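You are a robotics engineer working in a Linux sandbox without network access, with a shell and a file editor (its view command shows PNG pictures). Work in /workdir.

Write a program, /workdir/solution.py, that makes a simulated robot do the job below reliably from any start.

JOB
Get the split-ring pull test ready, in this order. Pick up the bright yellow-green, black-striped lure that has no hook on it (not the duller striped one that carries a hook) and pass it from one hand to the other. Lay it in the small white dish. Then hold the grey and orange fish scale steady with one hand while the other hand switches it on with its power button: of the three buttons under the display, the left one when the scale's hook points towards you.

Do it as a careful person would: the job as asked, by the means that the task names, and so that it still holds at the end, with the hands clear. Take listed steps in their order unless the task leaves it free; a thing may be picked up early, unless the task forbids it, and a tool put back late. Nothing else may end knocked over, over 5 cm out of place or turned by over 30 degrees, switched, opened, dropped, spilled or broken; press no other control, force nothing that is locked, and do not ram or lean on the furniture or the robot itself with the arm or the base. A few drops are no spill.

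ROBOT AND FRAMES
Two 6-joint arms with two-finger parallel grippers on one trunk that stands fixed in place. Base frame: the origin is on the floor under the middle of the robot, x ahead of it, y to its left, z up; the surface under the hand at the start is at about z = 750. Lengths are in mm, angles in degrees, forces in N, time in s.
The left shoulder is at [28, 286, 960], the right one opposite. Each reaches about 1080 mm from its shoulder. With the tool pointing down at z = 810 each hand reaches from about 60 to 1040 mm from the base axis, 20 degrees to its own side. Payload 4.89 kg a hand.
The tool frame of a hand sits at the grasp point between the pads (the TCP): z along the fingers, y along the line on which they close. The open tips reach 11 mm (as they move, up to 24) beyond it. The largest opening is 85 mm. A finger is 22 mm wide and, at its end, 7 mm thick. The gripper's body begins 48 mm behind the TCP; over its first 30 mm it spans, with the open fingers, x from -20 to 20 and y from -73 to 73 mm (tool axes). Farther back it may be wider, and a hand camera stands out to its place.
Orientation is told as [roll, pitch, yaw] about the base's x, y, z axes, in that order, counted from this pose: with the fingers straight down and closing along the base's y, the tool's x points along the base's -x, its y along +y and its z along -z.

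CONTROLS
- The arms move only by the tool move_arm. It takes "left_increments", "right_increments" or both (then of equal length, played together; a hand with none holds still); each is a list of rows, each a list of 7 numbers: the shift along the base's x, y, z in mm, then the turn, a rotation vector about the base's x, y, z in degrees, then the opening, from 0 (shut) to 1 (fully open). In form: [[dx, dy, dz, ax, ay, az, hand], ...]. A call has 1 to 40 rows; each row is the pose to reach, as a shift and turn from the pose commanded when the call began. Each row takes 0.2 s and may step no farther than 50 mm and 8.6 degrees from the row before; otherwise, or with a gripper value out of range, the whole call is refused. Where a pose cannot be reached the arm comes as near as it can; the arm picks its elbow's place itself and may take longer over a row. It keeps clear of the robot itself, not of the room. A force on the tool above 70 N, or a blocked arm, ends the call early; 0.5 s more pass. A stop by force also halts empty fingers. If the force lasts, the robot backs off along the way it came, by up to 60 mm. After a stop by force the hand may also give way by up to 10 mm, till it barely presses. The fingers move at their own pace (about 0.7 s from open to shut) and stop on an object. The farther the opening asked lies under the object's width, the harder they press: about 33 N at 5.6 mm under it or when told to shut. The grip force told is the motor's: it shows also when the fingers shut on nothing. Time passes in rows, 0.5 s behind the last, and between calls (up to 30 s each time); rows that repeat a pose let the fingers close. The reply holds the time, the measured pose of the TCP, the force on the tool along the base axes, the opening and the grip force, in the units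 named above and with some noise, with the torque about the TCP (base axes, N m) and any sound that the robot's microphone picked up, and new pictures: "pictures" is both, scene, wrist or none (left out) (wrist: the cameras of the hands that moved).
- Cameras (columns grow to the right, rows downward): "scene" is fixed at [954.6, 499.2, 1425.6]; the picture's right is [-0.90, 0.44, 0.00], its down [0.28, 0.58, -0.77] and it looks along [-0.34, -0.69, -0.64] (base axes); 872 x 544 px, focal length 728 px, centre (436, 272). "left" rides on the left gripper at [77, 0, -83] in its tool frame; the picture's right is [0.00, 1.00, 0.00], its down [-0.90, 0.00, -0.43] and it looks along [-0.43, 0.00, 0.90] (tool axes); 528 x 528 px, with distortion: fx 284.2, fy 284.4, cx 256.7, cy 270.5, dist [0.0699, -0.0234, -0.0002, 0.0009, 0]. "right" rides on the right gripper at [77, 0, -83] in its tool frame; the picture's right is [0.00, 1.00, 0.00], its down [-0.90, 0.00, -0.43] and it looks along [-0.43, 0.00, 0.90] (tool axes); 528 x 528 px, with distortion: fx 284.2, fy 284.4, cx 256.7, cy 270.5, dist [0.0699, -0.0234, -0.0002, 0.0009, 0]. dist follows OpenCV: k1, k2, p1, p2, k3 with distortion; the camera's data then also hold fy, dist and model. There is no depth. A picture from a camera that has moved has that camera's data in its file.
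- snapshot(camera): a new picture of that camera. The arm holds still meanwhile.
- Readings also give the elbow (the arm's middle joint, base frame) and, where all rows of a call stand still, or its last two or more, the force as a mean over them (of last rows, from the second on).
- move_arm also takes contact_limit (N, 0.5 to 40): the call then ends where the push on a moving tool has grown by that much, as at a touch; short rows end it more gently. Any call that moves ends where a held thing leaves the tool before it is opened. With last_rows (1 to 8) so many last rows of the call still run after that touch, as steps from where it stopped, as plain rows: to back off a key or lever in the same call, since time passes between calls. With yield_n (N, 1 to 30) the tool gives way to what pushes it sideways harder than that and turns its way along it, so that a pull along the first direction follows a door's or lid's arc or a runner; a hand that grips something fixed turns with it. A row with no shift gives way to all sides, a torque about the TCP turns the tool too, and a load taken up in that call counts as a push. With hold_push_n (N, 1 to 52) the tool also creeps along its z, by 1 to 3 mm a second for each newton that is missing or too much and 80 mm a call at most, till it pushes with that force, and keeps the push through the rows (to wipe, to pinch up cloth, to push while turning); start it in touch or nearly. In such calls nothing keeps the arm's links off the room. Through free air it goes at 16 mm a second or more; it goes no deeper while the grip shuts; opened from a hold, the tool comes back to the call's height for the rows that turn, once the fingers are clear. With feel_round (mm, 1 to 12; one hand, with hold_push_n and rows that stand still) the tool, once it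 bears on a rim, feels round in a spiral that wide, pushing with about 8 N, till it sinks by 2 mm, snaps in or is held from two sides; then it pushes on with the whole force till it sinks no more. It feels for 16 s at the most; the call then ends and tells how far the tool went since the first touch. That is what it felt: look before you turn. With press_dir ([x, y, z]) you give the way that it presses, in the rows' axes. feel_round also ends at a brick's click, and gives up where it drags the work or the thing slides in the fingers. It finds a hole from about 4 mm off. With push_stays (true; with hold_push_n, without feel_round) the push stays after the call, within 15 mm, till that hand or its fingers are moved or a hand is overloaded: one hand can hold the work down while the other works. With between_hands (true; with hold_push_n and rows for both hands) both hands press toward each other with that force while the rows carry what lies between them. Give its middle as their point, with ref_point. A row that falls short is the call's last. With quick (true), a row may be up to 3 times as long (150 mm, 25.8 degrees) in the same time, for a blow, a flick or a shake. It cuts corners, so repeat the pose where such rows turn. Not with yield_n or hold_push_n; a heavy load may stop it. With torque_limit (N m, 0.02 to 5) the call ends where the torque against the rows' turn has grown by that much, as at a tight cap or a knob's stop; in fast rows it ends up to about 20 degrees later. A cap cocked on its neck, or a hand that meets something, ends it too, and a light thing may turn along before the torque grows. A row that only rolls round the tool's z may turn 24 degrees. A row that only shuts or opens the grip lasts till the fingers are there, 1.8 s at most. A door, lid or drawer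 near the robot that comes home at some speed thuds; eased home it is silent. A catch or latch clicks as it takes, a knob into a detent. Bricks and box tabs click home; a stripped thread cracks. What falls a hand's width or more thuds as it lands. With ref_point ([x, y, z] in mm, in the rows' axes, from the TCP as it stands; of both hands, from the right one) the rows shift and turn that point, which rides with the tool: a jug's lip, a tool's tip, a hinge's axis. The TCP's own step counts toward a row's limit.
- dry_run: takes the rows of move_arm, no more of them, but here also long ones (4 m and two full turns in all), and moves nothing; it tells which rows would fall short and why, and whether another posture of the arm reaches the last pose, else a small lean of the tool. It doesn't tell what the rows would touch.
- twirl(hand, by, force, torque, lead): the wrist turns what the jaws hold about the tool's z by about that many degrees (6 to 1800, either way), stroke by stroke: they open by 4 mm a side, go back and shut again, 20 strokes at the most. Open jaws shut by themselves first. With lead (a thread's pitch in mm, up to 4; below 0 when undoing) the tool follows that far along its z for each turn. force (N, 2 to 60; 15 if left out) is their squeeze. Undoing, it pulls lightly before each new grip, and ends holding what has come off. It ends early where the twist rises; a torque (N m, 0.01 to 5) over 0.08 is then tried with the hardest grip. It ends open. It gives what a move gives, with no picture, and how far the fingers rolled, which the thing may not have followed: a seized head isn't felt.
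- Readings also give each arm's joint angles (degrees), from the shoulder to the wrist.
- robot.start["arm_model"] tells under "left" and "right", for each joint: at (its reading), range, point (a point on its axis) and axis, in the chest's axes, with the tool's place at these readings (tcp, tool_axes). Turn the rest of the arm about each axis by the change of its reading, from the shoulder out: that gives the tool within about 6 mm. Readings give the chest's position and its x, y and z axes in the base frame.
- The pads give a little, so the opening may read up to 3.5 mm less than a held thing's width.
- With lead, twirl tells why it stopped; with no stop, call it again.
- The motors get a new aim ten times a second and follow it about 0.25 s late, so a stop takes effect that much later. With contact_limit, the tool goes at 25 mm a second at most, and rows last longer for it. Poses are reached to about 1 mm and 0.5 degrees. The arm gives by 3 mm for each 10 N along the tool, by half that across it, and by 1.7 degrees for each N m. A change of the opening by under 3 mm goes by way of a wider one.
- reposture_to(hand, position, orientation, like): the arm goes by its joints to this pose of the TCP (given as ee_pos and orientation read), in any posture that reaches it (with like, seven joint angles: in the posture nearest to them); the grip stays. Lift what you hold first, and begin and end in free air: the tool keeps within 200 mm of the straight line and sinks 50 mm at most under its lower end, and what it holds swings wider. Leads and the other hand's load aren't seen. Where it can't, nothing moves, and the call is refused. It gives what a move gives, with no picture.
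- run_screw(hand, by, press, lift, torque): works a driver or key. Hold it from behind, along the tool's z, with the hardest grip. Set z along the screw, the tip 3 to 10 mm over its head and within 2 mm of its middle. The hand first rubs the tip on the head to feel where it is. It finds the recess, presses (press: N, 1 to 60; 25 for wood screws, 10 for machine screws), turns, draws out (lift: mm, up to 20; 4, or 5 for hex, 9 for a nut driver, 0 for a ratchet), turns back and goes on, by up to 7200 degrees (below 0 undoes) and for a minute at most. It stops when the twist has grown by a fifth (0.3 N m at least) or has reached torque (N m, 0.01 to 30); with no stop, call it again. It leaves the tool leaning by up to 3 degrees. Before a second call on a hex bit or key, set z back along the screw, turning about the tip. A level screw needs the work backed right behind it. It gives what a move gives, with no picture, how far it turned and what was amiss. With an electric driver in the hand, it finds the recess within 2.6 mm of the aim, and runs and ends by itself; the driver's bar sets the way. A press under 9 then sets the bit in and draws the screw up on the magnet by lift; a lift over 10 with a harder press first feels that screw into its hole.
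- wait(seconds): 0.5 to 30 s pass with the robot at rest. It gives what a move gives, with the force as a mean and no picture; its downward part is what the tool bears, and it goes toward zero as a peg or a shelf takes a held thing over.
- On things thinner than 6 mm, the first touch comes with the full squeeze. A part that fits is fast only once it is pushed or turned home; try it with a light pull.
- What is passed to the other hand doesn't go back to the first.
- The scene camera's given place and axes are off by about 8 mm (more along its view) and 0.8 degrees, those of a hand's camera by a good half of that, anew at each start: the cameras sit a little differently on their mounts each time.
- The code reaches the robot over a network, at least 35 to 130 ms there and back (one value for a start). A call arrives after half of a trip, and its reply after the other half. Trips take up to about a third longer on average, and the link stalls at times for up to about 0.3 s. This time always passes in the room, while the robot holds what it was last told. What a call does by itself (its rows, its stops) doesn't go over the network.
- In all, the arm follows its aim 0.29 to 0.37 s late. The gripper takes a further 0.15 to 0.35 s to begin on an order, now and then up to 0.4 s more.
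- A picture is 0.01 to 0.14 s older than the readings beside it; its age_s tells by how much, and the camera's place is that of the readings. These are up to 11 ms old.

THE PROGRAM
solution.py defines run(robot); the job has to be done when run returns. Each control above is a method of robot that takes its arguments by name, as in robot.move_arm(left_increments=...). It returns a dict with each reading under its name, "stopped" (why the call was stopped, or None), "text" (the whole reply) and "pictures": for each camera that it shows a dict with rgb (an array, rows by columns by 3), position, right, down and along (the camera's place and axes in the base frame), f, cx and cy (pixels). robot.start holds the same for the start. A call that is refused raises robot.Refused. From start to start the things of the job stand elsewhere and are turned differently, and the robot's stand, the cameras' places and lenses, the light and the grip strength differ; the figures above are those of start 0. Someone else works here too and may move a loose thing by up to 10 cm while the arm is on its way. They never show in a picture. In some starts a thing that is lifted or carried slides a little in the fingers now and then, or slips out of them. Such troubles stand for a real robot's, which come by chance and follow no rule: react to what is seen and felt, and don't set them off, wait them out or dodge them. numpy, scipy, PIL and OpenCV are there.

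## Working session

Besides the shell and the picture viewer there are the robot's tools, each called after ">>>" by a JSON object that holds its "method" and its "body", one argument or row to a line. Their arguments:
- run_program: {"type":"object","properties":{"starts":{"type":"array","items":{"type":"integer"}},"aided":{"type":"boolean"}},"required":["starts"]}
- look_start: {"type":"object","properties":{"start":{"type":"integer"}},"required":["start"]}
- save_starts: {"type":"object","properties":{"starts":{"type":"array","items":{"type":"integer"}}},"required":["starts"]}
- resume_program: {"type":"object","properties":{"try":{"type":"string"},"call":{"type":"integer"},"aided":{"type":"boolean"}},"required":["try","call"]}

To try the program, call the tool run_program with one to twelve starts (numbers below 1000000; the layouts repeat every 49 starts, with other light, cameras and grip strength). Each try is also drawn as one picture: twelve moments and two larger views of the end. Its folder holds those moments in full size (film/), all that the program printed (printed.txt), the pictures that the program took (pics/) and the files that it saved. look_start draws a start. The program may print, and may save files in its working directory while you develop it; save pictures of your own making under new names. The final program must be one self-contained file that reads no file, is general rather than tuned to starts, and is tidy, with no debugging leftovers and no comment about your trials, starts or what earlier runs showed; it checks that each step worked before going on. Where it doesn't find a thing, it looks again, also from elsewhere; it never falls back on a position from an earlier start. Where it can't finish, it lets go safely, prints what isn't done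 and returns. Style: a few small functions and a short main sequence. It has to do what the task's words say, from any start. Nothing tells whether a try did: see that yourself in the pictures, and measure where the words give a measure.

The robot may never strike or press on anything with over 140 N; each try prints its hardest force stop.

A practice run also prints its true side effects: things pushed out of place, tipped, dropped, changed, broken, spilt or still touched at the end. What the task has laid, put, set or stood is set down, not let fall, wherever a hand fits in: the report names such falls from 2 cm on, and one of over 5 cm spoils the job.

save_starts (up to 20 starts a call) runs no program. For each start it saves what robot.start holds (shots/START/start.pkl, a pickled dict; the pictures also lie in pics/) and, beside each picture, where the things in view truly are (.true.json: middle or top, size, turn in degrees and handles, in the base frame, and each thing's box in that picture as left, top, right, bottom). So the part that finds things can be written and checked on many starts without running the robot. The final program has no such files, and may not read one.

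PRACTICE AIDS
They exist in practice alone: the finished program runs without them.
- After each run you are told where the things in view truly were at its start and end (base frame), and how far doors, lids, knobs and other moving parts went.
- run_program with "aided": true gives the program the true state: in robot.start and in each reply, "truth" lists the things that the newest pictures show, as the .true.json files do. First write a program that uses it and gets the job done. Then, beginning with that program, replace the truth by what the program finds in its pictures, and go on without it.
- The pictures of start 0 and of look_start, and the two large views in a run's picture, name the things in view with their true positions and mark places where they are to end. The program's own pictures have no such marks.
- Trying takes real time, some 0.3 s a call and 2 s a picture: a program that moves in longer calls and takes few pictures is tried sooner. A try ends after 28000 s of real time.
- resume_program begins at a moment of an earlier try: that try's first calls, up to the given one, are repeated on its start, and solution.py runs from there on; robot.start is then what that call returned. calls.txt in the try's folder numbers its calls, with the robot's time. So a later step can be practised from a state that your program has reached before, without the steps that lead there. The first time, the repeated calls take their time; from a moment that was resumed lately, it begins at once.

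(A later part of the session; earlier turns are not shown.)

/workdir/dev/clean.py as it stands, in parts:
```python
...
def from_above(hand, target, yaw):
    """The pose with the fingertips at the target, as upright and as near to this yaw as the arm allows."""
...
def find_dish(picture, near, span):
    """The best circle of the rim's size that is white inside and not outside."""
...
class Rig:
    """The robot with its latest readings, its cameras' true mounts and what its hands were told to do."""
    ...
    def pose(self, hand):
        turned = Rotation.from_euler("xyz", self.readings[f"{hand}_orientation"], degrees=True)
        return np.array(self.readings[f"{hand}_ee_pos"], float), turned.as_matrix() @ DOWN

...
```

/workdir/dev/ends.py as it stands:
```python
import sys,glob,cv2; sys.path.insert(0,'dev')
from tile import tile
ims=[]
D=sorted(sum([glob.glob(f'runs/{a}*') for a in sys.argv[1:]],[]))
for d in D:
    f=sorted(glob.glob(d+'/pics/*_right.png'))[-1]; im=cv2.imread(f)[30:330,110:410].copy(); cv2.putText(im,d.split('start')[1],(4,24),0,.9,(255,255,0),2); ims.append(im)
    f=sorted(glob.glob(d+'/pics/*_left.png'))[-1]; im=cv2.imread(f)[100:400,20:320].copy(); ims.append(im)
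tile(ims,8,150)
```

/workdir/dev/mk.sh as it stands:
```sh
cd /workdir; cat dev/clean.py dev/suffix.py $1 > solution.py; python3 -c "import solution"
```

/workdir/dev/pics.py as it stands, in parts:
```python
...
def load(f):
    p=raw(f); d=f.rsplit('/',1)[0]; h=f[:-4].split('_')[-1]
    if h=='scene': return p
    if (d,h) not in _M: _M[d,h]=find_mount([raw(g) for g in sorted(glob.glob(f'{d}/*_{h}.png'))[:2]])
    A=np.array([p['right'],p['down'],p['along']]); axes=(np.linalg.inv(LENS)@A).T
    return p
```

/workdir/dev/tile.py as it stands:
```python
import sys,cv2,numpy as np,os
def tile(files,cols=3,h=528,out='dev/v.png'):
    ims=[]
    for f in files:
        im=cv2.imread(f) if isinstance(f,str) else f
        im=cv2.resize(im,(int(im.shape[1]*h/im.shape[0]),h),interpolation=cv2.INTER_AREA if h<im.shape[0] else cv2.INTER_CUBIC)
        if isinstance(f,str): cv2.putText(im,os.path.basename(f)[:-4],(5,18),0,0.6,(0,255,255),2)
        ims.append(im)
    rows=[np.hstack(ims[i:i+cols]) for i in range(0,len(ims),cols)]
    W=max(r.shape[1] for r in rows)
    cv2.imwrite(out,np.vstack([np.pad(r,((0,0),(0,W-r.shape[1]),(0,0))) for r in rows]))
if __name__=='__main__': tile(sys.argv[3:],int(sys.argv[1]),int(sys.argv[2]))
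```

```bash
cd /workdir && sed -n 420,600p solution.py
```

```text
    """Lower the held lure until it touches what lies under the target."""
    pose = from_above(hand, target, 0)
    if not rig.travel({hand: shifted(pose, 45 * UP)}, contact_limit=4):
        rig.travel({hand: pose}, step=2, contact_limit=2.5)


def release(rig, hand):
    rig.shift(hand, 1.5 * UP)
    rig.grip(hand, rig.gap(hand) + 16)
    rig.shift(hand, 75 * UP)


def let_go(rig):
    """Set the lure down on the table if a hand still holds it."""
    for hand in filter(rig.holds, SIDE):
        spot = np.r_[MEETING[0], 180 * SIDE[hand], TABLE - 4]
        rig.move({hand: from_above(hand, spot + 90 * UP, 0)})
        put_down(rig, hand, spot)
        release(rig, hand)


def pass_lure(rig):
    """The hands meet tip to tip, the left holding the lure's tail half and the right taking its head."""
    let_go(rig)
    pick_up(rig, "left")
    giver = aim(-65, 80, -90)
    taker = giver @ np.diag([1.0, -1.0, -1.0])
    headward, forward = giver[:, 0], giver[:, 2]
    rig.opening["right"] = 50
    rig.move({"left": (MEETING - (tip(LURE_WIDTH) - 5) * forward, giver),
              "right": (MEETING + 35 * headward + 80 * forward, taker)})
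    nose = find_held_nose([rig.look(hand) for hand in SIDE], MEETING, giver)
    require(rig.holds("left") and nose is not None, "the lure is not seen in the left hand")
    out, _, ahead = (nose - MEETING) @ giver
    require(28 < out < 62 and abs(ahead) < 25, "the lure has slid too far in the left hand")
    share = 1 - (LURE_NOSE - LURE_GRIP["right"]) / np.hypot(out, ahead)
    place = MEETING + max(share * out, 26) * headward + (share * ahead + tip(LURE_WIDTH) - 12) * forward
    rig.move({"right": (place + 40 * forward, taker)})
    rig.move({"right": (place, taker)}, contact_limit=5)
    rig.seize("right", LURE_GAPS)
    rig.lure_grip = LURE_GRIP["right"]
    rig.grip("left", 50)
    require(rig.holds("right"), "the lure fell as the left hand opened")
    rig.shift("left", -100 * forward)


def lies_in_dish(rig, dish):
    """Look down into the dish and tell whether the lure lies well inside it."""
    def goals(dish):
        return {"right": from_above("right", dish.middle + [30, 0, 70], 0)}

    dish, picture = home_in(rig, "right", find_dish, dish, goals)
    return agree(dish, find_lure_in_dish(picture, dish), 25, 181)


def lay_in_dish(rig):
    def target(dish):
        return np.r_[dish.middle[:2] - [rig.lure_grip - 2, 0], TABLE + 2]

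    rig.move({"left": (READY["left"], aim())})
    if not rig.holds("right"):
        withdraw(rig)
        pick_up(rig, "right")
    dish = search(rig, "right", find_dish, "dish")
    dish, _ = home_in(rig, "right", find_dish, dish,
                      lambda dish: {"right": from_above("right", target(dish) + 85 * UP, 0)})
    put_down(rig, "right", target(dish))
    require(agree(dish, find_dish(rig.look("right"), dish.middle, 100), 10), "the dish is not under the hand")
    require(rig.holds("right"), "the lure slipped out on the way down")
    release(rig, "right")
    require(lies_in_dish(rig, dish), "the lure is not in the dish")


# The scale

def hold_pose(scale, back=0):
    """The right fingers take the scale by its sides, near the hook and clear of the buttons."""
    axes = aim(scale.yaw, 35)
    return point_on(scale, SCALE_GRIP + back * np.array([-0.6, 0, 1])) - (tip(SCALE_WIDTH) - 5) * axes[:, 2], axes


def press_pose(scale, slant, back=0):
    """The shut left fingers come in from the side, with their lowest corner on the power button."""
    axes = aim(scale.yaw - slant, 50, 157)
    corner = min((axes @ [x, y, tip(0)] for x in (-11, 11) for y in (-5.2, 5.2)), key=lambda corner: corner[2])
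    return point_on(scale, POWER_BUTTON + back * np.array([-0.15, 1, 1])) - corner, axes


def plan_press(scale):
    """The least pull on the scale, then the widest angle between the hands, that brings the button in reach."""
    for pull in range(0, 150, 5):
        drawn = Thing(point_on(scale, [-pull, 0, 0]), scale.yaw)
        for slant in range(80, 61, -2):
            stands = [posture("left", *press_pose(drawn, slant, back)) for back in (0, 70)]
            if all(spare > 10 and abs(roll) < 172 for spare, _, roll in stands):
                return drawn, slant
    raise Setback("the power button is out of reach")


def press_power(rig, scale, slant):
    for _ in range(3):
        scale, picture = home_in(rig, "left", find_scale, scale,
                                 lambda scale: {"left": press_pose(scale, slant, 45)}, contact_limit=8)
        if display_is_on(picture, scale):
            return
        require(rig.holds("right", SCALE_GAPS), "the right hand has lost the scale")
        rig.move({"left": shifted(press_pose(scale, slant), 10 * UP)}, contact_limit=5)
        rig.shift("left", -18 * UP, step=1, contact_limit=4)
        rig.shift("left", 14 * UP)
    raise Setback("the display stays blank")


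def switch_on_scale(rig):
    """The right hand holds the scale, drawing it nearer for the while if the left cannot reach it."""
    def goals(scale):
        return {"left": press_pose(*plan_press(scale), 70), "right": hold_pose(scale, 70)}

    rig.opening.update(left=0, right=OPEN)
    scale, _ = home_in(rig, "left", find_scale, search(rig, "right", find_scale, "scale"), goals)
    drawn, slant = plan_press(scale)
    rig.move({"right": hold_pose(scale)}, contact_limit=6)
    require(agree(scale, find_scale(rig.look("left"), scale.middle, 100), 6), "the scale is not between the fingers")
    rig.seize("right", SCALE_GAPS)
    try:
        rig.shift("right", drawn.middle - scale.middle, step=6, contact_limit=10)
        press_power(rig, drawn, slant)
    finally:
        rig.travel({"left": press_pose(drawn, slant, 70)})
        rig.travel({"right": hold_pose(scale)}, step=6, contact_limit=10)
        rig.grip("right", OPEN)
        rig.travel({"right": hold_pose(scale, 70)})


# The job

def check_dish(rig):
    withdraw(rig)
    if not lies_in_dish(rig, search(rig, "right", find_dish, "dish")):
        lay_in_dish(rig)


def stand_clear(rig):
    withdraw(rig)
    if any(map(rig.holds, SIDE)):
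        let_go(rig)
        withdraw(rig)


def persist(rig, step, tries=6):
    """Run a step, starting it afresh after each setback; tells whether it got done."""
    for attempt in range(tries):
        try:
            if attempt:
                withdraw(rig)
            step(rig)
            return True
        except (Setback, rig.robot.Refused) as setback:
            print(f"{step.__name__}: {setback}")
    return False


def run(robot):
    rig = Rig(robot)
    steps = [calibrate, pass_lure, lay_in_dish, switch_on_scale, check_dish]
    while steps and persist(rig, steps[0]):
        steps.pop(0)
    persist(rig, stand_clear)
    print("Not done: " + ", ".join(step.__name__.replace("_", " ") for step in steps) if steps else "Done.")
```

View /workdir/dev/v.png

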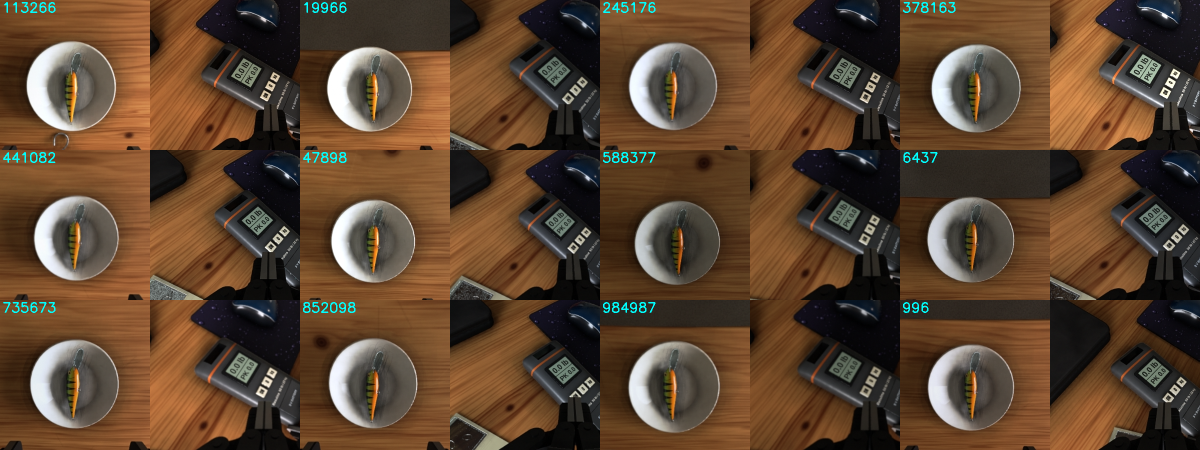

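>>> {"method": "run_program", "body": {
  "starts": [1656,12339,30078,58891,161794,216087,294391,397456,539191,686448,804165,931077]
}}

```text
start 1656: the program ran to its end; ended at 125 s after 63 calls; force stops 0; side effects: none; picture: runs/019_start1656/film.png
truly, at the start (base frame, mm): lime lure middle [653.0, -39.0, 756.0], turned -63.0 degrees; trinket dish middle [704.0, -240.0, 762.0], turned -36.0 degrees; fish scale middle [955.0, -35.0, 764.0], turned -91.0 degrees; scale power button middle [948.0, -18.0, 780.0], slid to -0.0 (shut 0.0, open 2.0); treble hook middle [900.0, 196.0, 757.0], turned 170.0 degrees; treble hook middle [908.0, 146.0, 757.0], turned 175.0 degrees; shad lure middle [934.0, 181.0, 757.0], turned -99.0 degrees; scale hook middle [831.0, -33.0, 757.0], turned to -0.1 degrees (shut -100.0, open 100.0); battery lid catch middle [886.0, -49.0, 778.0], turned to -0.0 degrees (shut 0.0, open 30.0); load stem middle [868.0, -34.0, 764.0], slid to -0.0 (shut -1.0, open 6.0); battery lid middle [900.0, -35.0, 778.0], turned to -0.0 degrees (shut 0.0, open 120.0)
truly, at the end (base frame, mm): lime lure middle [703.0, -241.0, 768.0], turned -2.0 degrees; trinket dish middle [703.0, -240.0, 762.0], turned -35.0 degrees; fish scale middle [956.0, -35.0, 764.0], turned -90.0 degrees; scale power button middle [949.0, -18.0, 780.0], slid to -0.0 (shut 0.0, open 2.0); treble hook middle [900.0, 196.0, 757.0], turned 170.0 degrees; charging cord middle [910.0, 515.0, 755.0]; treble hook middle [908.0, 146.0, 757.0], turned 175.0 degrees; shad lure middle [934.0, 181.0, 757.0], turned -99.0 degrees; earphone lead middle [992.0, 376.0, 751.0]; earbud middle [985.0, 487.0, 756.0], turned 125.0 degrees; left earbud cord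 middle [1006.0, 429.0, 753.0]
truly, parts that move: scale power button slides from 0 (shut) to 2 (open) mm: -0 at the start, -0 to 1.4 on the way, -0 at the end; scale hook turns from -100 (shut) to 100 (open) degrees: -0.1 at the start, -3 to -0.1 on the way, -1.3 at the end; battery lid catch turns from 0 (shut) to 30 (open) degrees: -0 at the start, -0 to -0 on the way, -0 at the end; load stem slides from -1 (shut) to 6 (open) mm: -0 at the start, -0 to -0 on the way, -0 at the end; battery lid turns from 0 (shut) to 120 (open) degrees: -0 at the start, -0 to -0 on the way, -0 at the end; scale unit button slides from 0 (shut) to 2 (open) mm: -0 at the start, -0 to -0 on the way, -0 at the end; scale zero button slides from 0 (shut) to 2 (open) mm: -0 at the start, -0 to -0 on the way, -0 at the end; link pack lid turns from 0 (shut) to 170 (open) degrees: -0 at the start, -0 to -0 on the way, -0 at the end
Done.

start 12339: the program ran to its end; ended at 117 s after 63 calls; force stops 0; side effects: none; picture: runs/019_start12339/film.png
truly, at the start (base frame, mm): lime lure middle [571.0, 186.0, 756.0], turned 5.0 degrees; trinket dish middle [668.0, -334.0, 762.0], turned 150.0 degrees; fish scale middle [955.0, -35.0, 764.0], turned -91.0 degrees; scale power button middle [948.0, -18.0, 780.0], slid to -0.0 (shut 0.0, open 2.0); treble hook middle [900.0, 196.0, 757.0], turned 170.0 degrees; treble hook middle [908.0, 146.0, 757.0], turned 175.0 degrees; shad lure middle [934.0, 181.0, 757.0], turned -99.0 degrees; lamp shade middle [1064.0, 449.0, 999.0], turned to -0.0 degrees (shut -35.0, open 50.0); charging cord middle [910.0, 515.0, 755.0]; earphone lead middle [992.0, 376.0, 751.0]; perch lure middle [1021.0, 266.0, 757.0],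 turned -81.0 degrees; small link pack middle [967.0, 115.0, 754.0], turned -77.0 degrees; left earbud cord middle [1006.0, 429.0, 753.0]; treble hook middle [1029.0, 200.0, 758.0], turned -88.0 degrees; earbud middle [985.0, 487.0, 756.0], turned 125.0 degrees; link pack lid middle [1003.0, 120.0, 760.0], turned to -0.0 degrees (shut 0.0, open 170.0)
truly, at the end (base frame, mm): lime lure middle [667.0, -333.0, 768.0], turned 1.0 degrees; trinket dish middle [667.0, -334.0, 762.0], turned 150.0 degrees; fish scale middle [956.0, -34.0, 764.0], turned -90.0 degrees; scale power button middle [950.0, -16.0, 780.0], slid to -0.0 (shut 0.0, open 2.0); treble hook middle [900.0, 196.0, 757.0], turned 170.0 degrees; charging cord middle [910.0, 515.0, 755.0]; treble hook middle [908.0, 146.0, 757.0], turned 175.0 degrees; shad lure middle [934.0, 181.0, 757.0], turned -99.0 degrees; earphone lead middle [992.0, 376.0, 751.0]
truly, parts that move: scale power button slides from 0 (shut) to 2 (open) mm: -0 at the start, -0 to 1.4 on the way, -0 at the end; lamp shade turns from -35 (shut) to 50 (open) degrees: -0 at the start, -0 to -0 on the way, -0 at the end; link pack lid turns from 0 (shut) to 170 (open) degrees: -0 at the start, -0 to -0 on the way, -0 at the end; scale hook turns from -100 (shut) to 100 (open) degrees: -0.1 at the start, -1.3 to 1.3 on the way, 1.3 at the end; battery lid turns from 0 (shut) to 120 (open) degrees: -0 at the start, -0 to -0 on the way, -0 at the end; scale zero button slides from 0 (shut) to 2 (open) mm: -0 at the start, -0 to -0 on the way, -0 at the end; scale unit button slides from 0 (shut) to 2 (open) mm: -0 at the start, -0 to -0 on the way, -0 at the end; scroll wheel turns from 0 (shut) to 360 (open) degrees: 0 at the start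, 0 to 0 on the way, 0 at the end
Done.

start 30078: the program ran to its end; ended at 126 s after 59 calls; force stops 0; side effects: none; picture: runs/019_start30078/film.png
truly, at the start (base frame, mm): lime lure middle [574.0, 220.0, 756.0], turned -56.0 degrees; trinket dish middle [724.0, -132.0, 762.0], turned -98.0 degrees; fish scale middle [955.0, -35.0, 764.0], turned -91.0 degrees; scale power button middle [948.0, -18.0, 780.0], slid to -0.0 (shut 0.0, open 2.0); scale hook middle [831.0, -33.0, 757.0], turned to -0.1 degrees (shut -100.0, open 100.0); scale ring middle [857.0, -34.0, 764.0], turned to 15.1 degrees (shut -100.0, open 100.0); load stem middle [868.0, -34.0, 764.0], slid to -0.0 (shut -1.0, open 6.0); battery lid middle [900.0, -35.0, 778.0], turned to -0.0 degrees (shut 0.0, open 120.0); scale unit button middle [948.0, -53.0, 780.0], slid to -0.0 (shut 0.0, open 2.0); mouse pad middle [1009.0, -195.0, 751.0], turned -91.0 degrees; scale zero button middle [948.0, -35.0, 780.0], slid to -0.0 (shut 0.0, open 2.0); computer mouse middle [1028.0, -173.0, 771.0], turned -80.0 degrees; treble hook middle [908.0, 146.0, 757.0], turned 175.0 degrees; scroll wheel middle [1052.0, -169.0, 774.0], turned to 0.0 degrees (shut 0.0, open 360.0)
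truly, at the end (base frame, mm): lime lure middle [724.0, -132.0, 768.0], turned -1.0 degrees; trinket dish middle [723.0, -132.0, 762.0], turned -98.0 degrees; fish scale middle [956.0, -35.0, 764.0], turned -90.0 degrees; scale power button middle [949.0, -18.0, 780.0], slid to -0.0 (shut 0.0, open 2.0); treble hook middle [908.0, 146.0, 757.0], turned 175.0 degrees
truly, parts that move: scale power button slides from 0 (shut) to 2 (open) mm: -0 at the start, -0 to 1.4 on the way, -0 at the end; scale hook turns from -100 (shut) to 100 (open) degrees: -0.1 at the start, -1.5 to -0.1 on the way, -0.6 at the end; scale ring turns from -100 (shut) to 100 (open) degrees: 15.1 at the start, 15.1 to 15.1 on the way, 15.1 at the end; load stem slides from -1 (shut) to 6 (open) mm: -0 at the start, -0 to -0 on the way, -0 at the end; battery lid turns from 0 (shut) to 120 (open) degrees: -0 at the start, -0 to -0 on the way, -0 at the end; scale unit button slides from 0 (shut) to 2 (open) mm: -0 at the start, -0 to -0 on the way, -0 at the end; scale zero button slides from 0 (shut) to 2 (open) mm: -0 at the start, -0 to -0 on the way, -0 at the end; scroll wheel turns from 0 (shut) to 360 (open) degrees: 0 at the start, 0 to 0 on the way, 0 at the end
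Done.

start 58891: the program ran to its end; ended at 125 s after 63 calls; force stops 0; side effects: none; picture: runs/019_start58891/film.png
truly, at the start (base frame, mm): lime lure middle [690.0, -34.0, 756.0], turned 4.0 degrees; trinket dish middle [596.0, -135.0, 762.0], turned 101.0 degrees; fish scale middle [955.0, 15.0, 764.0], turned -91.0 degrees; scale power button middle [949.0, 33.0, 780.0], slid to -0.0 (shut 0.0, open 2.0); scale hook middle [831.0, 17.0, 757.0], turned to -0.1 degrees (shut -100.0, open 100.0); scale ring middle [857.0, 16.0, 764.0], turned to 15.1 degrees (shut -100.0, open 100.0); load stem middle [868.0, 16.0, 764.0], slid to -0.0 (shut -1.0, open 6.0); treble hook middle [900.0, 246.0, 757.0], turned 170.0 degrees
truly, at the end (base frame, mm): lime lure middle [594.0, -133.0, 768.0], turned -5.0 degrees; trinket dish middle [595.0, -134.0, 762.0], turned 101.0 degrees; fish scale middle [955.0, 16.0, 764.0], turned -90.0 degrees; scale power button middle [948.0, 34.0, 780.0], slid to -0.0 (shut 0.0, open 2.0); treble hook middle [900.0, 246.0, 757.0], turned 170.0 degrees; shad lure middle [934.0, 231.0, 757.0], turned -99.0 degrees; charging cord middle [910.0, 565.0, 755.0]; earphone lead middle [992.0, 426.0, 751.0]; scale hook middle [831.0, 17.0, 757.0], turned to 0.6 degrees (shut -100.0, open 100.0)
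truly, parts that move: scale power button slides from 0 (shut) to 2 (open) mm: -0 at the start, -0 to 1.4 on the way, -0 at the end; scale hook turns from -100 (shut) to 100 (open) degrees: -0.1 at the start, -1.7 to 0.6 on the way, 0.6 at the end; scale ring turns from -100 (shut) to 100 (open) degrees: 15.1 at the start, 15 to 15.1 on the way, 15.1 at the end; load stem slides from -1 (shut) to 6 (open) mm: -0 at the start, -0 to -0 on the way, 0 at the end; battery lid turns from 0 (shut) to 120 (open) degrees: -0 at the start, -0 to -0 on the way, -0 at the end; scale unit button slides from 0 (shut) to 2 (open) mm: -0 at the start, -0 to -0 on the way, -0 at the end; scale zero button slides from 0 (shut) to 2 (open) mm: -0 at the start, -0 to -0 on the way, -0 at the end; scroll wheel turns from 0 (shut) to 360 (open) degrees: 0 at the start, 0 to 0 on the way, 0 at the end
Done.

start 161794: the program ran to its end; ended at 120 s after 61 calls; force stops 0; side effects: none; picture: runs/019_start161794/film.png
truly, at the start (base frame, mm): lime lure middle [748.0, 349.0, 756.0], turned 29.0 degrees; trinket dish middle [663.0, -7.0, 762.0], turned -4.0 degrees; fish scale middle [1005.0, 15.0, 764.0], turned -91.0 degrees; scale power button middle [999.0, 32.0, 780.0], slid to -0.0 (shut 0.0, open 2.0); charging cord middle [960.0, 565.0, 755.0]; treble hook middle [950.0, 246.0, 757.0], turned 170.0 degrees; treble hook middle [958.0, 196.0, 757.0], turned 175.0 degrees; shad lure middle [984.0, 231.0, 757.0], turned -99.0 degrees; earphone lead middle [1042.0, 426.0, 751.0]; earbud middle [1035.0, 537.0, 756.0], turned 125.0 degrees
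truly, at the end (base frame, mm): lime lure middle [661.0, -6.0, 768.0], turned 2.0 degrees; trinket dish middle [661.0, -7.0, 762.0], turned -5.0 degrees; fish scale middle [1004.0, 15.0, 764.0], turned -90.0 degrees; scale power button middle [998.0, 33.0, 780.0], slid to -0.0 (shut 0.0, open 2.0); treble hook middle [950.0, 246.0, 757.0], turned 170.0 degrees; treble hook middle [958.0, 196.0, 757.0], turned 175.0 degrees; shad lure middle [984.0, 231.0, 757.0], turned -99.0 degrees
truly, parts that move: scale power button slides from 0 (shut) to 2 (open) mm: -0 at the start, -0 to 1.4 on the way, -0 at the end; link pack lid turns from 0 (shut) to 170 (open) degrees: -0 at the start, -0 to -0 on the way, -0 at the end; scale hook turns from -100 (shut) to 100 (open) degrees: -0.1 at the start, -1.2 to -0.1 on the way, -0.2 at the end; battery lid turns from 0 (shut) to 120 (open) degrees: -0 at the start, -0 to -0 on the way, -0 at the end; scale zero button slides from 0 (shut) to 2 (open) mm: -0 at the start, -0 to -0 on the way, -0 at the end; scale unit button slides from 0 (shut) to 2 (open) mm: -0 at the start, -0 to -0 on the way, -0 at the end; scroll wheel turns from 0 (shut) to 360 (open) degrees: 0 at the start, 0 to 0 on the way, 0 at the end; scale ring turns from -100 (shut) to 100 (open) degrees: 15.1 at the start, 15 to 15.1 on the way, 15.1 at the end
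Done.

start 216087: the program ran to its end; ended at 121 s after 63 calls; force stops 0; side effects: none; picture: runs/019_start216087/film.png
truly, at the start (base frame, mm): lime lure middle [639.0, -2.0, 756.0], turned 86.0 degrees; trinket dish middle [585.0, -291.0, 762.0], turned -14.0 degrees; fish scale middle [955.0, -35.0, 764.0], turned -91.0 degrees; scale power button middle [948.0, -18.0, 780.0], slid to -0.0 (shut 0.0, open 2.0); treble hook middle [900.0, 196.0, 757.0], turned 170.0 degrees; treble hook middle [908.0, 146.0, 757.0], turned 175.0 degrees; shad lure middle [934.0, 181.0, 757.0], turned -99.0 degrees; earphone lead middle [992.0, 376.0, 751.0]; scale hook middle [831.0, -33.0, 757.0], turned to -0.1 degrees (shut -100.0, open 100.0); charging cord middle [910.0, 515.0, 755.0]; small link pack middle [967.0, 115.0, 754.0], turned -77.0 degrees; scale ring middle [857.0, -34.0, 764.0], turned to 15.1 degrees (shut -100.0, open 100.0); perch lure middle [1021.0, 266.0, 757.0], turned -81.0 degrees; load stem middle [868.0, -34.0, 764.0], slid to -0.0 (shut -1.0, open 6.0); link pack lid middle [1003.0, 120.0, 760.0], turned to -0.0 degrees (shut 0.0, open 170.0); treble hook middle [1029.0, 200.0, 758.0], turned -88.0 degrees
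truly, at the end (base frame, mm): lime lure middle [581.0, -291.0, 768.0], turned -3.0 degrees; trinket dish middle [584.0, -291.0, 762.0], turned -14.0 degrees; fish scale middle [956.0, -35.0, 764.0], turned -91.0 degrees; scale power button middle [950.0, -18.0, 780.0], slid to -0.0 (shut 0.0, open 2.0); charging cord middle [910.0, 515.0, 755.0]; shad lure middle [934.0, 181.0, 757.0], turned -99.0 degrees; earphone lead middle [992.0, 376.0, 751.0]; earbud middle [985.0, 487.0, 756.0], turned 125.0 degrees; left earbud cord middle [1006.0, 429.0, 753.0]
truly, parts that move: scale power button slides from 0 (shut) to 2 (open) mm: -0 at the start, -0 to 1.5 on the way, -0 at the end; scale hook turns from -100 (shut) to 100 (open) degrees: -0.1 at the start, -0.1 to 3.1 on the way, 1.4 at the end; scale ring turns from -100 (shut) to 100 (open) degrees: 15.1 at the start, 15.1 to 15.6 on the way, 15.1 at the end; load stem slides from -1 (shut) to 6 (open) mm: -0 at the start, -0 to -0 on the way, -0 at the end; link pack lid turns from 0 (shut) to 170 (open) degrees: -0 at the start, -0 to -0 on the way, -0 at the end; battery lid turns from 0 (shut) to 120 (open) degrees: -0 at the start, -0 to -0 on the way, -0 at the end; scale zero button slides from 0 (shut) to 2 (open) mm: -0 at the start, -0 to -0 on the way, -0 at the end; scale unit button slides from 0 (shut) to 2 (open) mm: -0 at the start, -0 to -0 on the way, -0 at the end
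Done.

start 294391: the program ran to its end; ended at 130 s after 70 calls; force stops 0; side effects: none; picture: runs/019_start294391/film.png
truly, at the start (base frame, mm): lime lure middle [633.0, 74.0, 756.0], turned -6.0 degrees; trinket dish middle [610.0, -275.0, 762.0], turned 1.0 degrees; fish scale middle [933.0, -22.0, 764.0], turned -87.0 degrees; scale power button middle [925.0, -5.0, 780.0], slid to -0.0 (shut 0.0, open 2.0); treble hook middle [900.0, 196.0, 757.0], turned 170.0 degrees; treble hook middle [908.0, 146.0, 757.0], turned 175.0 degrees; shad lure middle [934.0, 181.0, 757.0], turned -99.0 degrees; scale hook middle [809.0, -29.0, 757.0], turned to -0.1 degrees (shut -100.0, open 100.0); scale ring middle [835.0, -28.0, 764.0], turned to 15.1 degrees (shut -100.0, open 100.0); load stem middle [846.0, -28.0, 764.0], slid to -0.0 (shut -1.0, open 6.0); battery lid middle [878.0, -26.0, 778.0], turned to -0.0 degrees (shut 0.0, open 120.0); battery lid catch middle [865.0, -41.0, 778.0], turned to -0.0 degrees (shut 0.0, open 30.0); small link pack middle [967.0, 115.0, 754.0], turned -77.0 degrees; scale zero button middle [926.0, -23.0, 780.0], slid to -0.0 (shut 0.0, open 2.0); link pack lid middle [1003.0, 120.0, 760.0], turned to -0.0 degrees (shut 0.0, open 170.0); scale unit button middle [927.0, -40.0, 780.0], slid to -0.0 (shut 0.0, open 2.0)
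truly, at the end (base frame, mm): lime lure middle [609.0, -275.0, 768.0], turned -2.0 degrees; trinket dish middle [609.0, -275.0, 762.0], turned 0.0 degrees; fish scale middle [936.0, -23.0, 764.0], turned -87.0 degrees; scale power button middle [928.0, -6.0, 780.0], slid to -0.0 (shut 0.0, open 2.0); treble hook middle [908.0, 146.0, 757.0], turned 175.0 degrees; shad lure middle [934.0, 181.0, 757.0], turned -99.0 degrees
truly, parts that move: scale power button slides from 0 (shut) to 2 (open) mm: -0 at the start, -0 to 1.4 on the way, -0 at the end; scale hook turns from -100 (shut) to 100 (open) degrees: -0.1 at the start, -0.4 to 0.2 on the way, -0.4 at the end; scale ring turns from -100 (shut) to 100 (open) degrees: 15.1 at the start, 15.1 to 15.1 on the way, 15.1 at the end; load stem slides from -1 (shut) to 6 (open) mm: -0 at the start, -0 to -0 on the way, -0 at the end; battery lid turns from 0 (shut) to 120 (open) degrees: -0 at the start, -0 to -0 on the way, -0 at the end; battery lid catch turns from 0 (shut) to 30 (open) degrees: -0 at the start, -0 to -0 on the way, -0 at the end; scale zero button slides from 0 (shut) to 2 (open) mm: -0 at the start, -0 to -0 on the way, -0 at the end; link pack lid turns from 0 (shut) to 170 (open) degrees: -0 at the start, -0 to -0 on the way, -0 at the end
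check_dish: the right hand fell short
Done.

start 397456: the program ran to its end; ended at 128 s after 59 calls; force stops 0; side effects: none; picture: runs/019_start397456/film.png
truly, at the start (base frame, mm): lime lure middle [586.0, -44.0, 756.0], turned -41.0 degrees; trinket dish middle [708.0, -240.0, 762.0], turned -20.0 degrees; fish scale middle [1044.0, -55.0, 764.0], turned -111.0 degrees; scale power button middle [1045.0, -36.0, 780.0], slid to -0.0 (shut 0.0, open 2.0)
truly, at the end (base frame, mm): lime lure middle [709.0, -238.0, 768.0], turned -4.0 degrees; trinket dish middle [708.0, -240.0, 762.0], turned -20.0 degrees; fish scale middle [1043.0, -54.0, 764.0], turned -111.0 degrees; scale power button middle [1044.0, -36.0, 780.0], slid to -0.0 (shut 0.0, open 2.0); laptop charger middle [625.0, 740.0, 800.0], turned -90.0 degrees; charging cord middle [960.0, 465.0, 755.0]; treble hook middle [950.0, 146.0, 757.0], turned 170.0 degrees
truly, parts that move: scale power button slides from 0 (shut) to 2 (open) mm: -0 at the start, -0 to 1.4 on the way, -0 at the end; scale hook turns from -100 (shut) to 100 (open) degrees: -0.1 at the start, -0.3 to 0.2 on the way, -0.3 at the end; battery lid turns from 0 (shut) to 120 (open) degrees: -0 at the start, -0 to -0 on the way, -0 at the end; scale unit button slides from 0 (shut) to 2 (open) mm: -0 at the start, -0 to -0 on the way, -0 at the end; scale zero button slides from 0 (shut) to 2 (open) mm: -0 at the start, -0 to -0 on the way, -0 at the end; link pack lid turns from 0 (shut) to 170 (open) degrees: -0 at the start, -0 to -0 on the way, -0 at the end; battery lid catch turns from 0 (shut) to 30 (open) degrees: -0 at the start, -0 to -0 on the way, -0 at the end; scale ring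 turns from -100 (shut) to 100 (open) degrees: 15.1 at the start, 15.1 to 15.1 on the way, 15.1 at the end
Done.

start 539191: the program ran to its end; ended at 132 s after 63 calls; force stops 0; side effects: none; picture: runs/019_start539191/film.png
truly, at the start (base frame, mm): lime lure middle [613.0, 293.0, 756.0], turned -162.0 degrees; trinket dish middle [682.0, 47.0, 762.0], turned -114.0 degrees; fish scale middle [966.0, -6.0, 764.0], turned -115.0 degrees; scale power button middle [967.0, 12.0, 780.0], slid to -0.0 (shut 0.0, open 2.0); treble hook middle [950.0, 196.0, 757.0], turned 170.0 degrees; charging cord middle [960.0, 515.0, 755.0]; treble hook middle [958.0, 146.0, 757.0], turned 175.0 degrees; shad lure middle [984.0, 181.0, 757.0], turned -99.0 degrees; earphone lead middle [1042.0, 376.0, 751.0]; scale hook middle [853.0, 47.0, 757.0], turned to -0.1 degrees (shut -100.0, open 100.0); scale ring middle [877.0, 35.0, 764.0], turned to 15.1 degrees (shut -100.0, open 100.0); lamp shade middle [1114.0, 449.0, 999.0], turned to -0.0 degrees (shut -35.0, open 50.0); earbud middle [1035.0, 487.0, 756.0], turned 125.0 degrees; left earbud cord middle [1056.0, 429.0, 753.0]; load stem middle [887.0, 31.0, 764.0], slid to -0.0 (shut -1.0, open 6.0); perch lure middle [1071.0, 266.0, 757.0], turned -81.0 degrees
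truly, at the end (base frame, mm): lime lure middle [679.0, 47.0, 768.0], turned 3.0 degrees; trinket dish middle [681.0, 47.0, 762.0], turned -114.0 degrees; fish scale middle [965.0, -6.0, 764.0], turned -114.0 degrees; scale power button middle [967.0, 12.0, 780.0], slid to -0.0 (shut 0.0, open 2.0); treble hook middle [950.0, 196.0, 757.0], turned 170.0 degrees; charging cord middle [960.0, 515.0, 755.0]; scale hook middle [853.0, 46.0, 757.0], turned to -1.5 degrees (shut -100.0, open 100.0); treble hook middle [958.0, 146.0, 757.0], turned 175.0 degrees
truly, parts that move: scale power button slides from 0 (shut) to 2 (open) mm: -0 at the start, -0 to 1.4 on the way, -0 at the end; scale hook turns from -100 (shut) to 100 (open) degrees: -0.1 at the start, -1.8 to -0.1 on the way, -1.5 at the end; scale ring turns from -100 (shut) to 100 (open) degrees: 15.1 at the start, 15.1 to 15.1 on the way, 15.1 at the end; lamp shade turns from -35 (shut) to 50 (open) degrees: -0 at the start, -0 to -0 on the way, -0 at the end; load stem slides from -1 (shut) to 6 (open) mm: -0 at the start, -0 to -0 on the way, -0 at the end; battery lid turns from 0 (shut) to 120 (open) degrees: -0 at the start, -0 to -0 on the way, -0 at the end; scale unit button slides from 0 (shut) to 2 (open) mm: -0 at the start, -0 to -0 on the way, -0 at the end; scale zero button slides from 0 (shut) to 2 (open) mm: -0 at the start, -0 to -0 on the way, -0 at the end
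Done.

start 686448: the program ran to its end; ended at 133 s after 63 calls; force stops 0; side effects: none; picture: runs/019_start686448/film.png
truly, at the start (base frame, mm): lime lure middle [571.0, -4.0, 756.0], turned 149.0 degrees; trinket dish middle [738.0, -86.0, 762.0], turned -13.0 degrees; fish scale middle [946.0, -25.0, 764.0], turned -90.0 degrees; scale power button middle [940.0, -8.0, 780.0], slid to -0.0 (shut 0.0, open 2.0); treble hook middle [900.0, 146.0, 757.0], turned 170.0 degrees; treble hook middle [908.0, 96.0, 757.0], turned 175.0 degrees; shad lure middle [934.0, 131.0, 757.0], turned -99.0 degrees; scale hook middle [822.0, -25.0, 757.0], turned to -0.1 degrees (shut -100.0, open 100.0); load stem middle [859.0, -25.0, 764.0], slid to -0.0 (shut -1.0, open 6.0); battery lid middle [892.0, -25.0, 778.0], turned to -0.0 degrees (shut 0.0, open 120.0); charging cord middle [910.0, 465.0, 755.0]; earphone lead middle [992.0, 326.0, 751.0]
truly, at the end (base frame, mm): lime lure middle [735.0, -86.0, 768.0], turned -3.0 degrees; trinket dish middle [737.0, -86.0, 762.0], turned -13.0 degrees; fish scale middle [948.0, -25.0, 764.0], turned -90.0 degrees; scale power button middle [941.0, -8.0, 780.0], slid to -0.0 (shut 0.0, open 2.0); charging cord middle [910.0, 465.0, 755.0]; laptop charger middle [575.0, 740.0, 800.0], turned -90.0 degrees; earphone lead middle [992.0, 326.0, 751.0]; earbud middle [985.0, 437.0, 756.0], turned 125.0 degrees; shad lure middle [934.0, 131.0, 757.0], turned -99.0 degrees; left earbud cord middle [1006.0, 379.0, 753.0]
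truly, parts that move: scale power button slides from 0 (shut) to 2 (open) mm: -0 at the start, -0 to 1.4 on the way, -0 at the end; scale hook turns from -100 (shut) to 100 (open) degrees: -0.1 at the start, -0.1 to 0.7 on the way, 0.7 at the end; load stem slides from -1 (shut) to 6 (open) mm: -0 at the start, -0 to -0 on the way, -0 at the end; battery lid turns from 0 (shut) to 120 (open) degrees: -0 at the start, -0 to -0 on the way, -0 at the end; scale zero button slides from 0 (shut) to 2 (open) mm: -0 at the start, -0 to -0 on the way, -0 at the end; scale unit button slides from 0 (shut) to 2 (open) mm: -0 at the start, -0 to -0 on the way, -0 at the end; link pack lid turns from 0 (shut) to 170 (open) degrees: -0 at the start, -0 to -0 on the way, -0 at the end; scroll wheel turns from 0 (shut) to 360 (open) degrees: 0 at the start, 0 to 0 on the way, 0 at the end
Done.

start 804165: the program ran to its end; ended at 131 s after 63 calls; force stops 0; side effects: none; picture: runs/019_start804165/film.png
truly, at the start (base frame, mm): lime lure middle [478.0, 165.0, 756.0], turned 135.0 degrees; trinket dish middle [661.0, 23.0, 762.0], turned -107.0 degrees; fish scale middle [882.0, -41.0, 764.0], turned -109.0 degrees; scale power button middle [882.0, -22.0, 780.0], slid to -0.0 (shut 0.0, open 2.0); charging cord middle [860.0, 465.0, 755.0]; earphone lead middle [942.0, 326.0, 751.0]; earbud middle [935.0, 437.0, 756.0], turned 125.0 degrees; lamp shade middle [1014.0, 399.0, 999.0], turned to -0.0 degrees (shut -35.0, open 50.0); left earbud cord middle [956.0, 379.0, 753.0]; shad lure middle [884.0, 131.0, 757.0], turned -99.0 degrees; treble hook middle [858.0, 96.0, 757.0], turned 175.0 degrees; micro usb plug middle [974.0, 454.0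, 754.0], turned 80.0 degrees; scale unit button middle [870.0, -56.0, 780.0], slid to -0.0 (shut 0.0, open 2.0); perch lure middle [971.0, 216.0, 757.0], turned -81.0 degrees; battery lid middle [830.0, -24.0, 778.0], turned to -0.0 degrees (shut 0.0, open 120.0); scale ring middle [790.0, -10.0, 764.0], turned to 15.1 degrees (shut -100.0, open 100.0)
truly, at the end (base frame, mm): lime lure middle [660.0, 23.0, 768.0], turned -5.0 degrees; trinket dish middle [661.0, 23.0, 762.0], turned -106.0 degrees; fish scale middle [882.0, -41.0, 764.0], turned -108.0 degrees; scale power button middle [881.0, -22.0, 780.0], slid to -0.0 (shut 0.0, open 2.0); charging cord middle [860.0, 465.0, 755.0]; earphone lead middle [942.0, 326.0, 751.0]; earbud middle [935.0, 437.0, 756.0], turned 125.0 degrees; shad lure middle [884.0, 131.0, 757.0], turned -99.0 degrees; left earbud cord middle [956.0, 379.0, 753.0]; laptop charger middle [525.0, 740.0, 800.0], turned -90.0 degrees; lamp shade middle [1014.0, 399.0, 999.0], turned to -0.0 degrees (shut -35.0, open 50.0); micro usb plug middle [974.0, 454.0, 754.0], turned 80.0 degrees; scale hook middle [764.0, -1.0, 757.0], turned to -1.8 degrees (shut -100.0, open 100.0); lamp cord middle [921.0, 595.0, 784.0]; perch lure middle [971.0, 216.0, 757.0], turned -81.0 degrees; large firm cushion middle [946.0, 644.0, 800.0], turned -90.0 degrees
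truly, parts that move: scale power button slides from 0 (shut) to 2 (open) mm: -0 at the start, -0 to 1.5 on the way, -0 at the end; lamp shade turns from -35 (shut) to 50 (open) degrees: -0 at the start, -0 to -0 on the way, -0 at the end; scale unit button slides from 0 (shut) to 2 (open) mm: -0 at the start, -0 to -0 on the way, -0 at the end; battery lid turns from 0 (shut) to 120 (open) degrees: -0 at the start, -0 to -0 on the way, -0 at the end; scale ring turns from -100 (shut) to 100 (open) degrees: 15.1 at the start, 15.1 to 16.8 on the way, 15.1 at the end; scale hook turns from -100 (shut) to 100 (open) degrees: -0.1 at the start, -2.9 to -0.1 on the way, -1.8 at the end; scale zero button slides from 0 (shut) to 2 (open) mm: -0 at the start, -0 to -0 on the way, -0 at the end; link pack lid turns from 0 (shut) to 170 (open) degrees: -0 at the start, -0 to -0 on the way, -0 at the end
Done.

start 931077: the program ran to its end; ended at 131 s after 63 calls; force stops 0; side effects: none; picture: runs/019_start931077/film.png
truly, at the start (base frame, mm): lime lure middle [781.0, 35.0, 756.0], turned 42.0 degrees; trinket dish middle [656.0, -232.0, 762.0], turned 31.0 degrees; fish scale middle [1032.0, -48.0, 764.0], turned -82.0 degrees; scale power button middle [1023.0, -31.0, 780.0], slid to -0.0 (shut 0.0, open 2.0)
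truly, at the end (base frame, mm): lime lure middle [655.0, -233.0, 768.0], turned 4.0 degrees; trinket dish middle [655.0, -232.0, 762.0], turned 31.0 degrees; fish scale middle [1033.0, -50.0, 764.0], turned -83.0 degrees; scale power button middle [1025.0, -33.0, 780.0], slid to -0.0 (shut 0.0, open 2.0); charging cord middle [960.0, 465.0, 755.0]; treble hook middle [950.0, 146.0, 757.0], turned 170.0 degrees
truly, parts that move: scale power button slides from 0 (shut) to 2 (open) mm: -0 at the start, -0 to 1.5 on the way, -0 at the end; scale hook turns from -100 (shut) to 100 (open) degrees: -0.1 at the start, -0.1 to 2.4 on the way, 1.8 at the end; battery lid turns from 0 (shut) to 120 (open) degrees: -0 at the start, -0 to -0 on the way, -0 at the end; scale zero button slides from 0 (shut) to 2 (open) mm: -0 at the start, -0 to -0 on the way, -0 at the end; scale unit button slides from 0 (shut) to 2 (open) mm: -0 at the start, -0 to -0 on the way, -0 at the end; link pack lid turns from 0 (shut) to 170 (open) degrees: -0 at the start, -0 to -0 on the way, -0 at the end; scale ring turns from -100 (shut) to 100 (open) degrees: 15.1 at the start, 15.1 to 15.8 on the way, 15.1 at the end; load stem slides from -1 (shut) to 6 (open) mm: -0 at the start, -0 to -0 on the way, 0 at the end
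Done.
```

```bash
cd /workdir && python3 dev/ends.py 019 && ls runs/019_start294391 runs/019_start294391/pics && tail -32 runs/019_start294391/calls.txt | cut -c1-330
```

```text
runs/019_start294391:
calls.txt
film
film.png
pics
printed.txt
solution.py

runs/019_start294391/pics:
000_left.json
000_left.png
000_right.json
000_right.png
000_scene.json
000_scene.png
002_left.json
002_left.png
003_right.json
003_right.png
006_left.json
006_left.png
009_left.json
009_left.png
014_left.json
014_left.png
019_left.json
019_left.png
020_right.json
020_right.png
031_right.json
031_right.png
033_right.json
033_right.png
037_right.json
037_right.png
044_right.json
044_right.png
047_left.json
047_left.png
049_left.json
049_left.png
052_left.json
052_left.png
057_left.json
057_left.png
063_left.json
063_left.png
072_scene.json
072_scene.png
076_scene.json
076_scene.png
079_scene.json
079_scene.png
081_right.json
081_right.png
083_right.json
083_right.png
087_scene.json
087_scene.png
39 81.5 s move_arm
40 82.4 s move_arm
41 85.1 s move_arm
42 86.1 s move_arm
43 88.2 s move_arm
44 89.1 s move_arm
45 93.1 s move_arm
46 97.7 s move_arm
47 98.7 s move_arm
48 101.7 s move_arm
49 102.6 s move_arm
50 104.5 s move_arm
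51 105.4 s move_arm
52 107.3 s move_arm
53 109.0 s move_arm
54 110.1 s move_arm
55 115.4 s move_arm
56 115.5 s snapshot
57 117.3 s move_arm
58 118.4 s move_arm
59 120.0 s move_arm
60 120.0 s snapshot
61 121.2 s move_arm
62 122.3 s move_arm
63 122.4 s snapshot
64 124.2 s move_arm
65 125.1 s move_arm
66 126.1 s move_arm
67 127.0 s move_arm
68 128.1 s move_arm
69 129.7 s move_arm
70 129.8 s snapshot
```

View /workdir/dev/v.png

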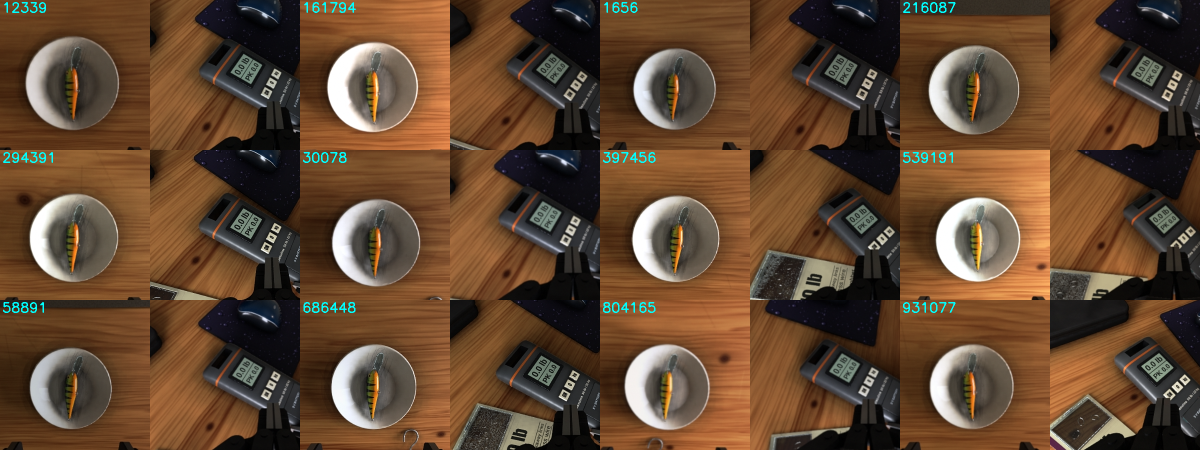

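View /workdir/runs/019_start294391/film.png

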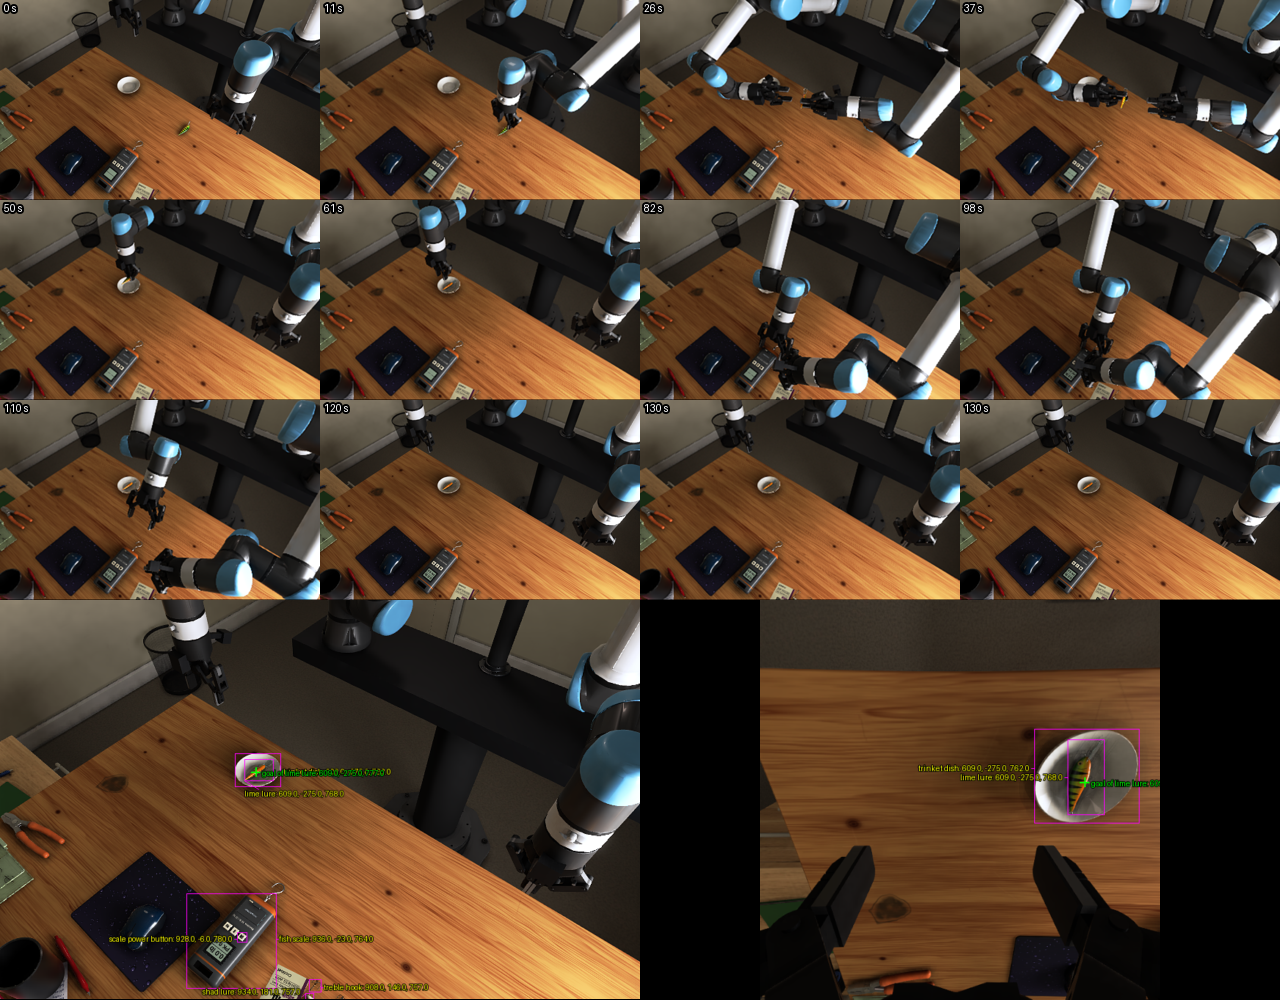

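```bash
cd /workdir && cp dev/clean.py solution.py && cat >> solution.py <<'EOF'


def run(robot):
    rig = Rig(robot)
    print(robot.start["text"][:1500])
    print("pose", rig.pose("right")[0])
    for _ in range(3):
        rig.readings = robot.wait(seconds=0.5)
        print("later", rig.pose("right")[0], rig.readings["right_force"])
EOF
python3 - <<'EOF'
import sys, json, numpy as np, cv2, importlib.util
spec=importlib.util.spec_from_file_location('c','dev/clean.py'); c=importlib.util.module_from_spec(spec); spec.loader.exec_module(c)
for n in ('072','079'):
    j=json.load(open(f'runs/019_start294391/pics/{n}_scene.json'))
    j={k:(np.array(v) if isinstance(v,list) else v) for k,v in j.items()}
    j['rgb']=cv2.imread(f'runs/019_start294391/pics/{n}_scene.png')[...,::-1]
    try:
        d=c.find_dish(j,*c.WORK_AREA); print(n,d, c.from_above('right',d.middle+[30,0,70],0)[0])
    except Exception as e: print(n,repr(e),list(j))
EOF
```

```text
072 Thing(middle=array([ 598., -280.,  774.]), yaw=0.0) [ 628.         -280.          868.24272522]
079 Thing(middle=array([ 598., -280.,  774.]), yaw=0.0) [ 628.         -280.          868.24272522]
```

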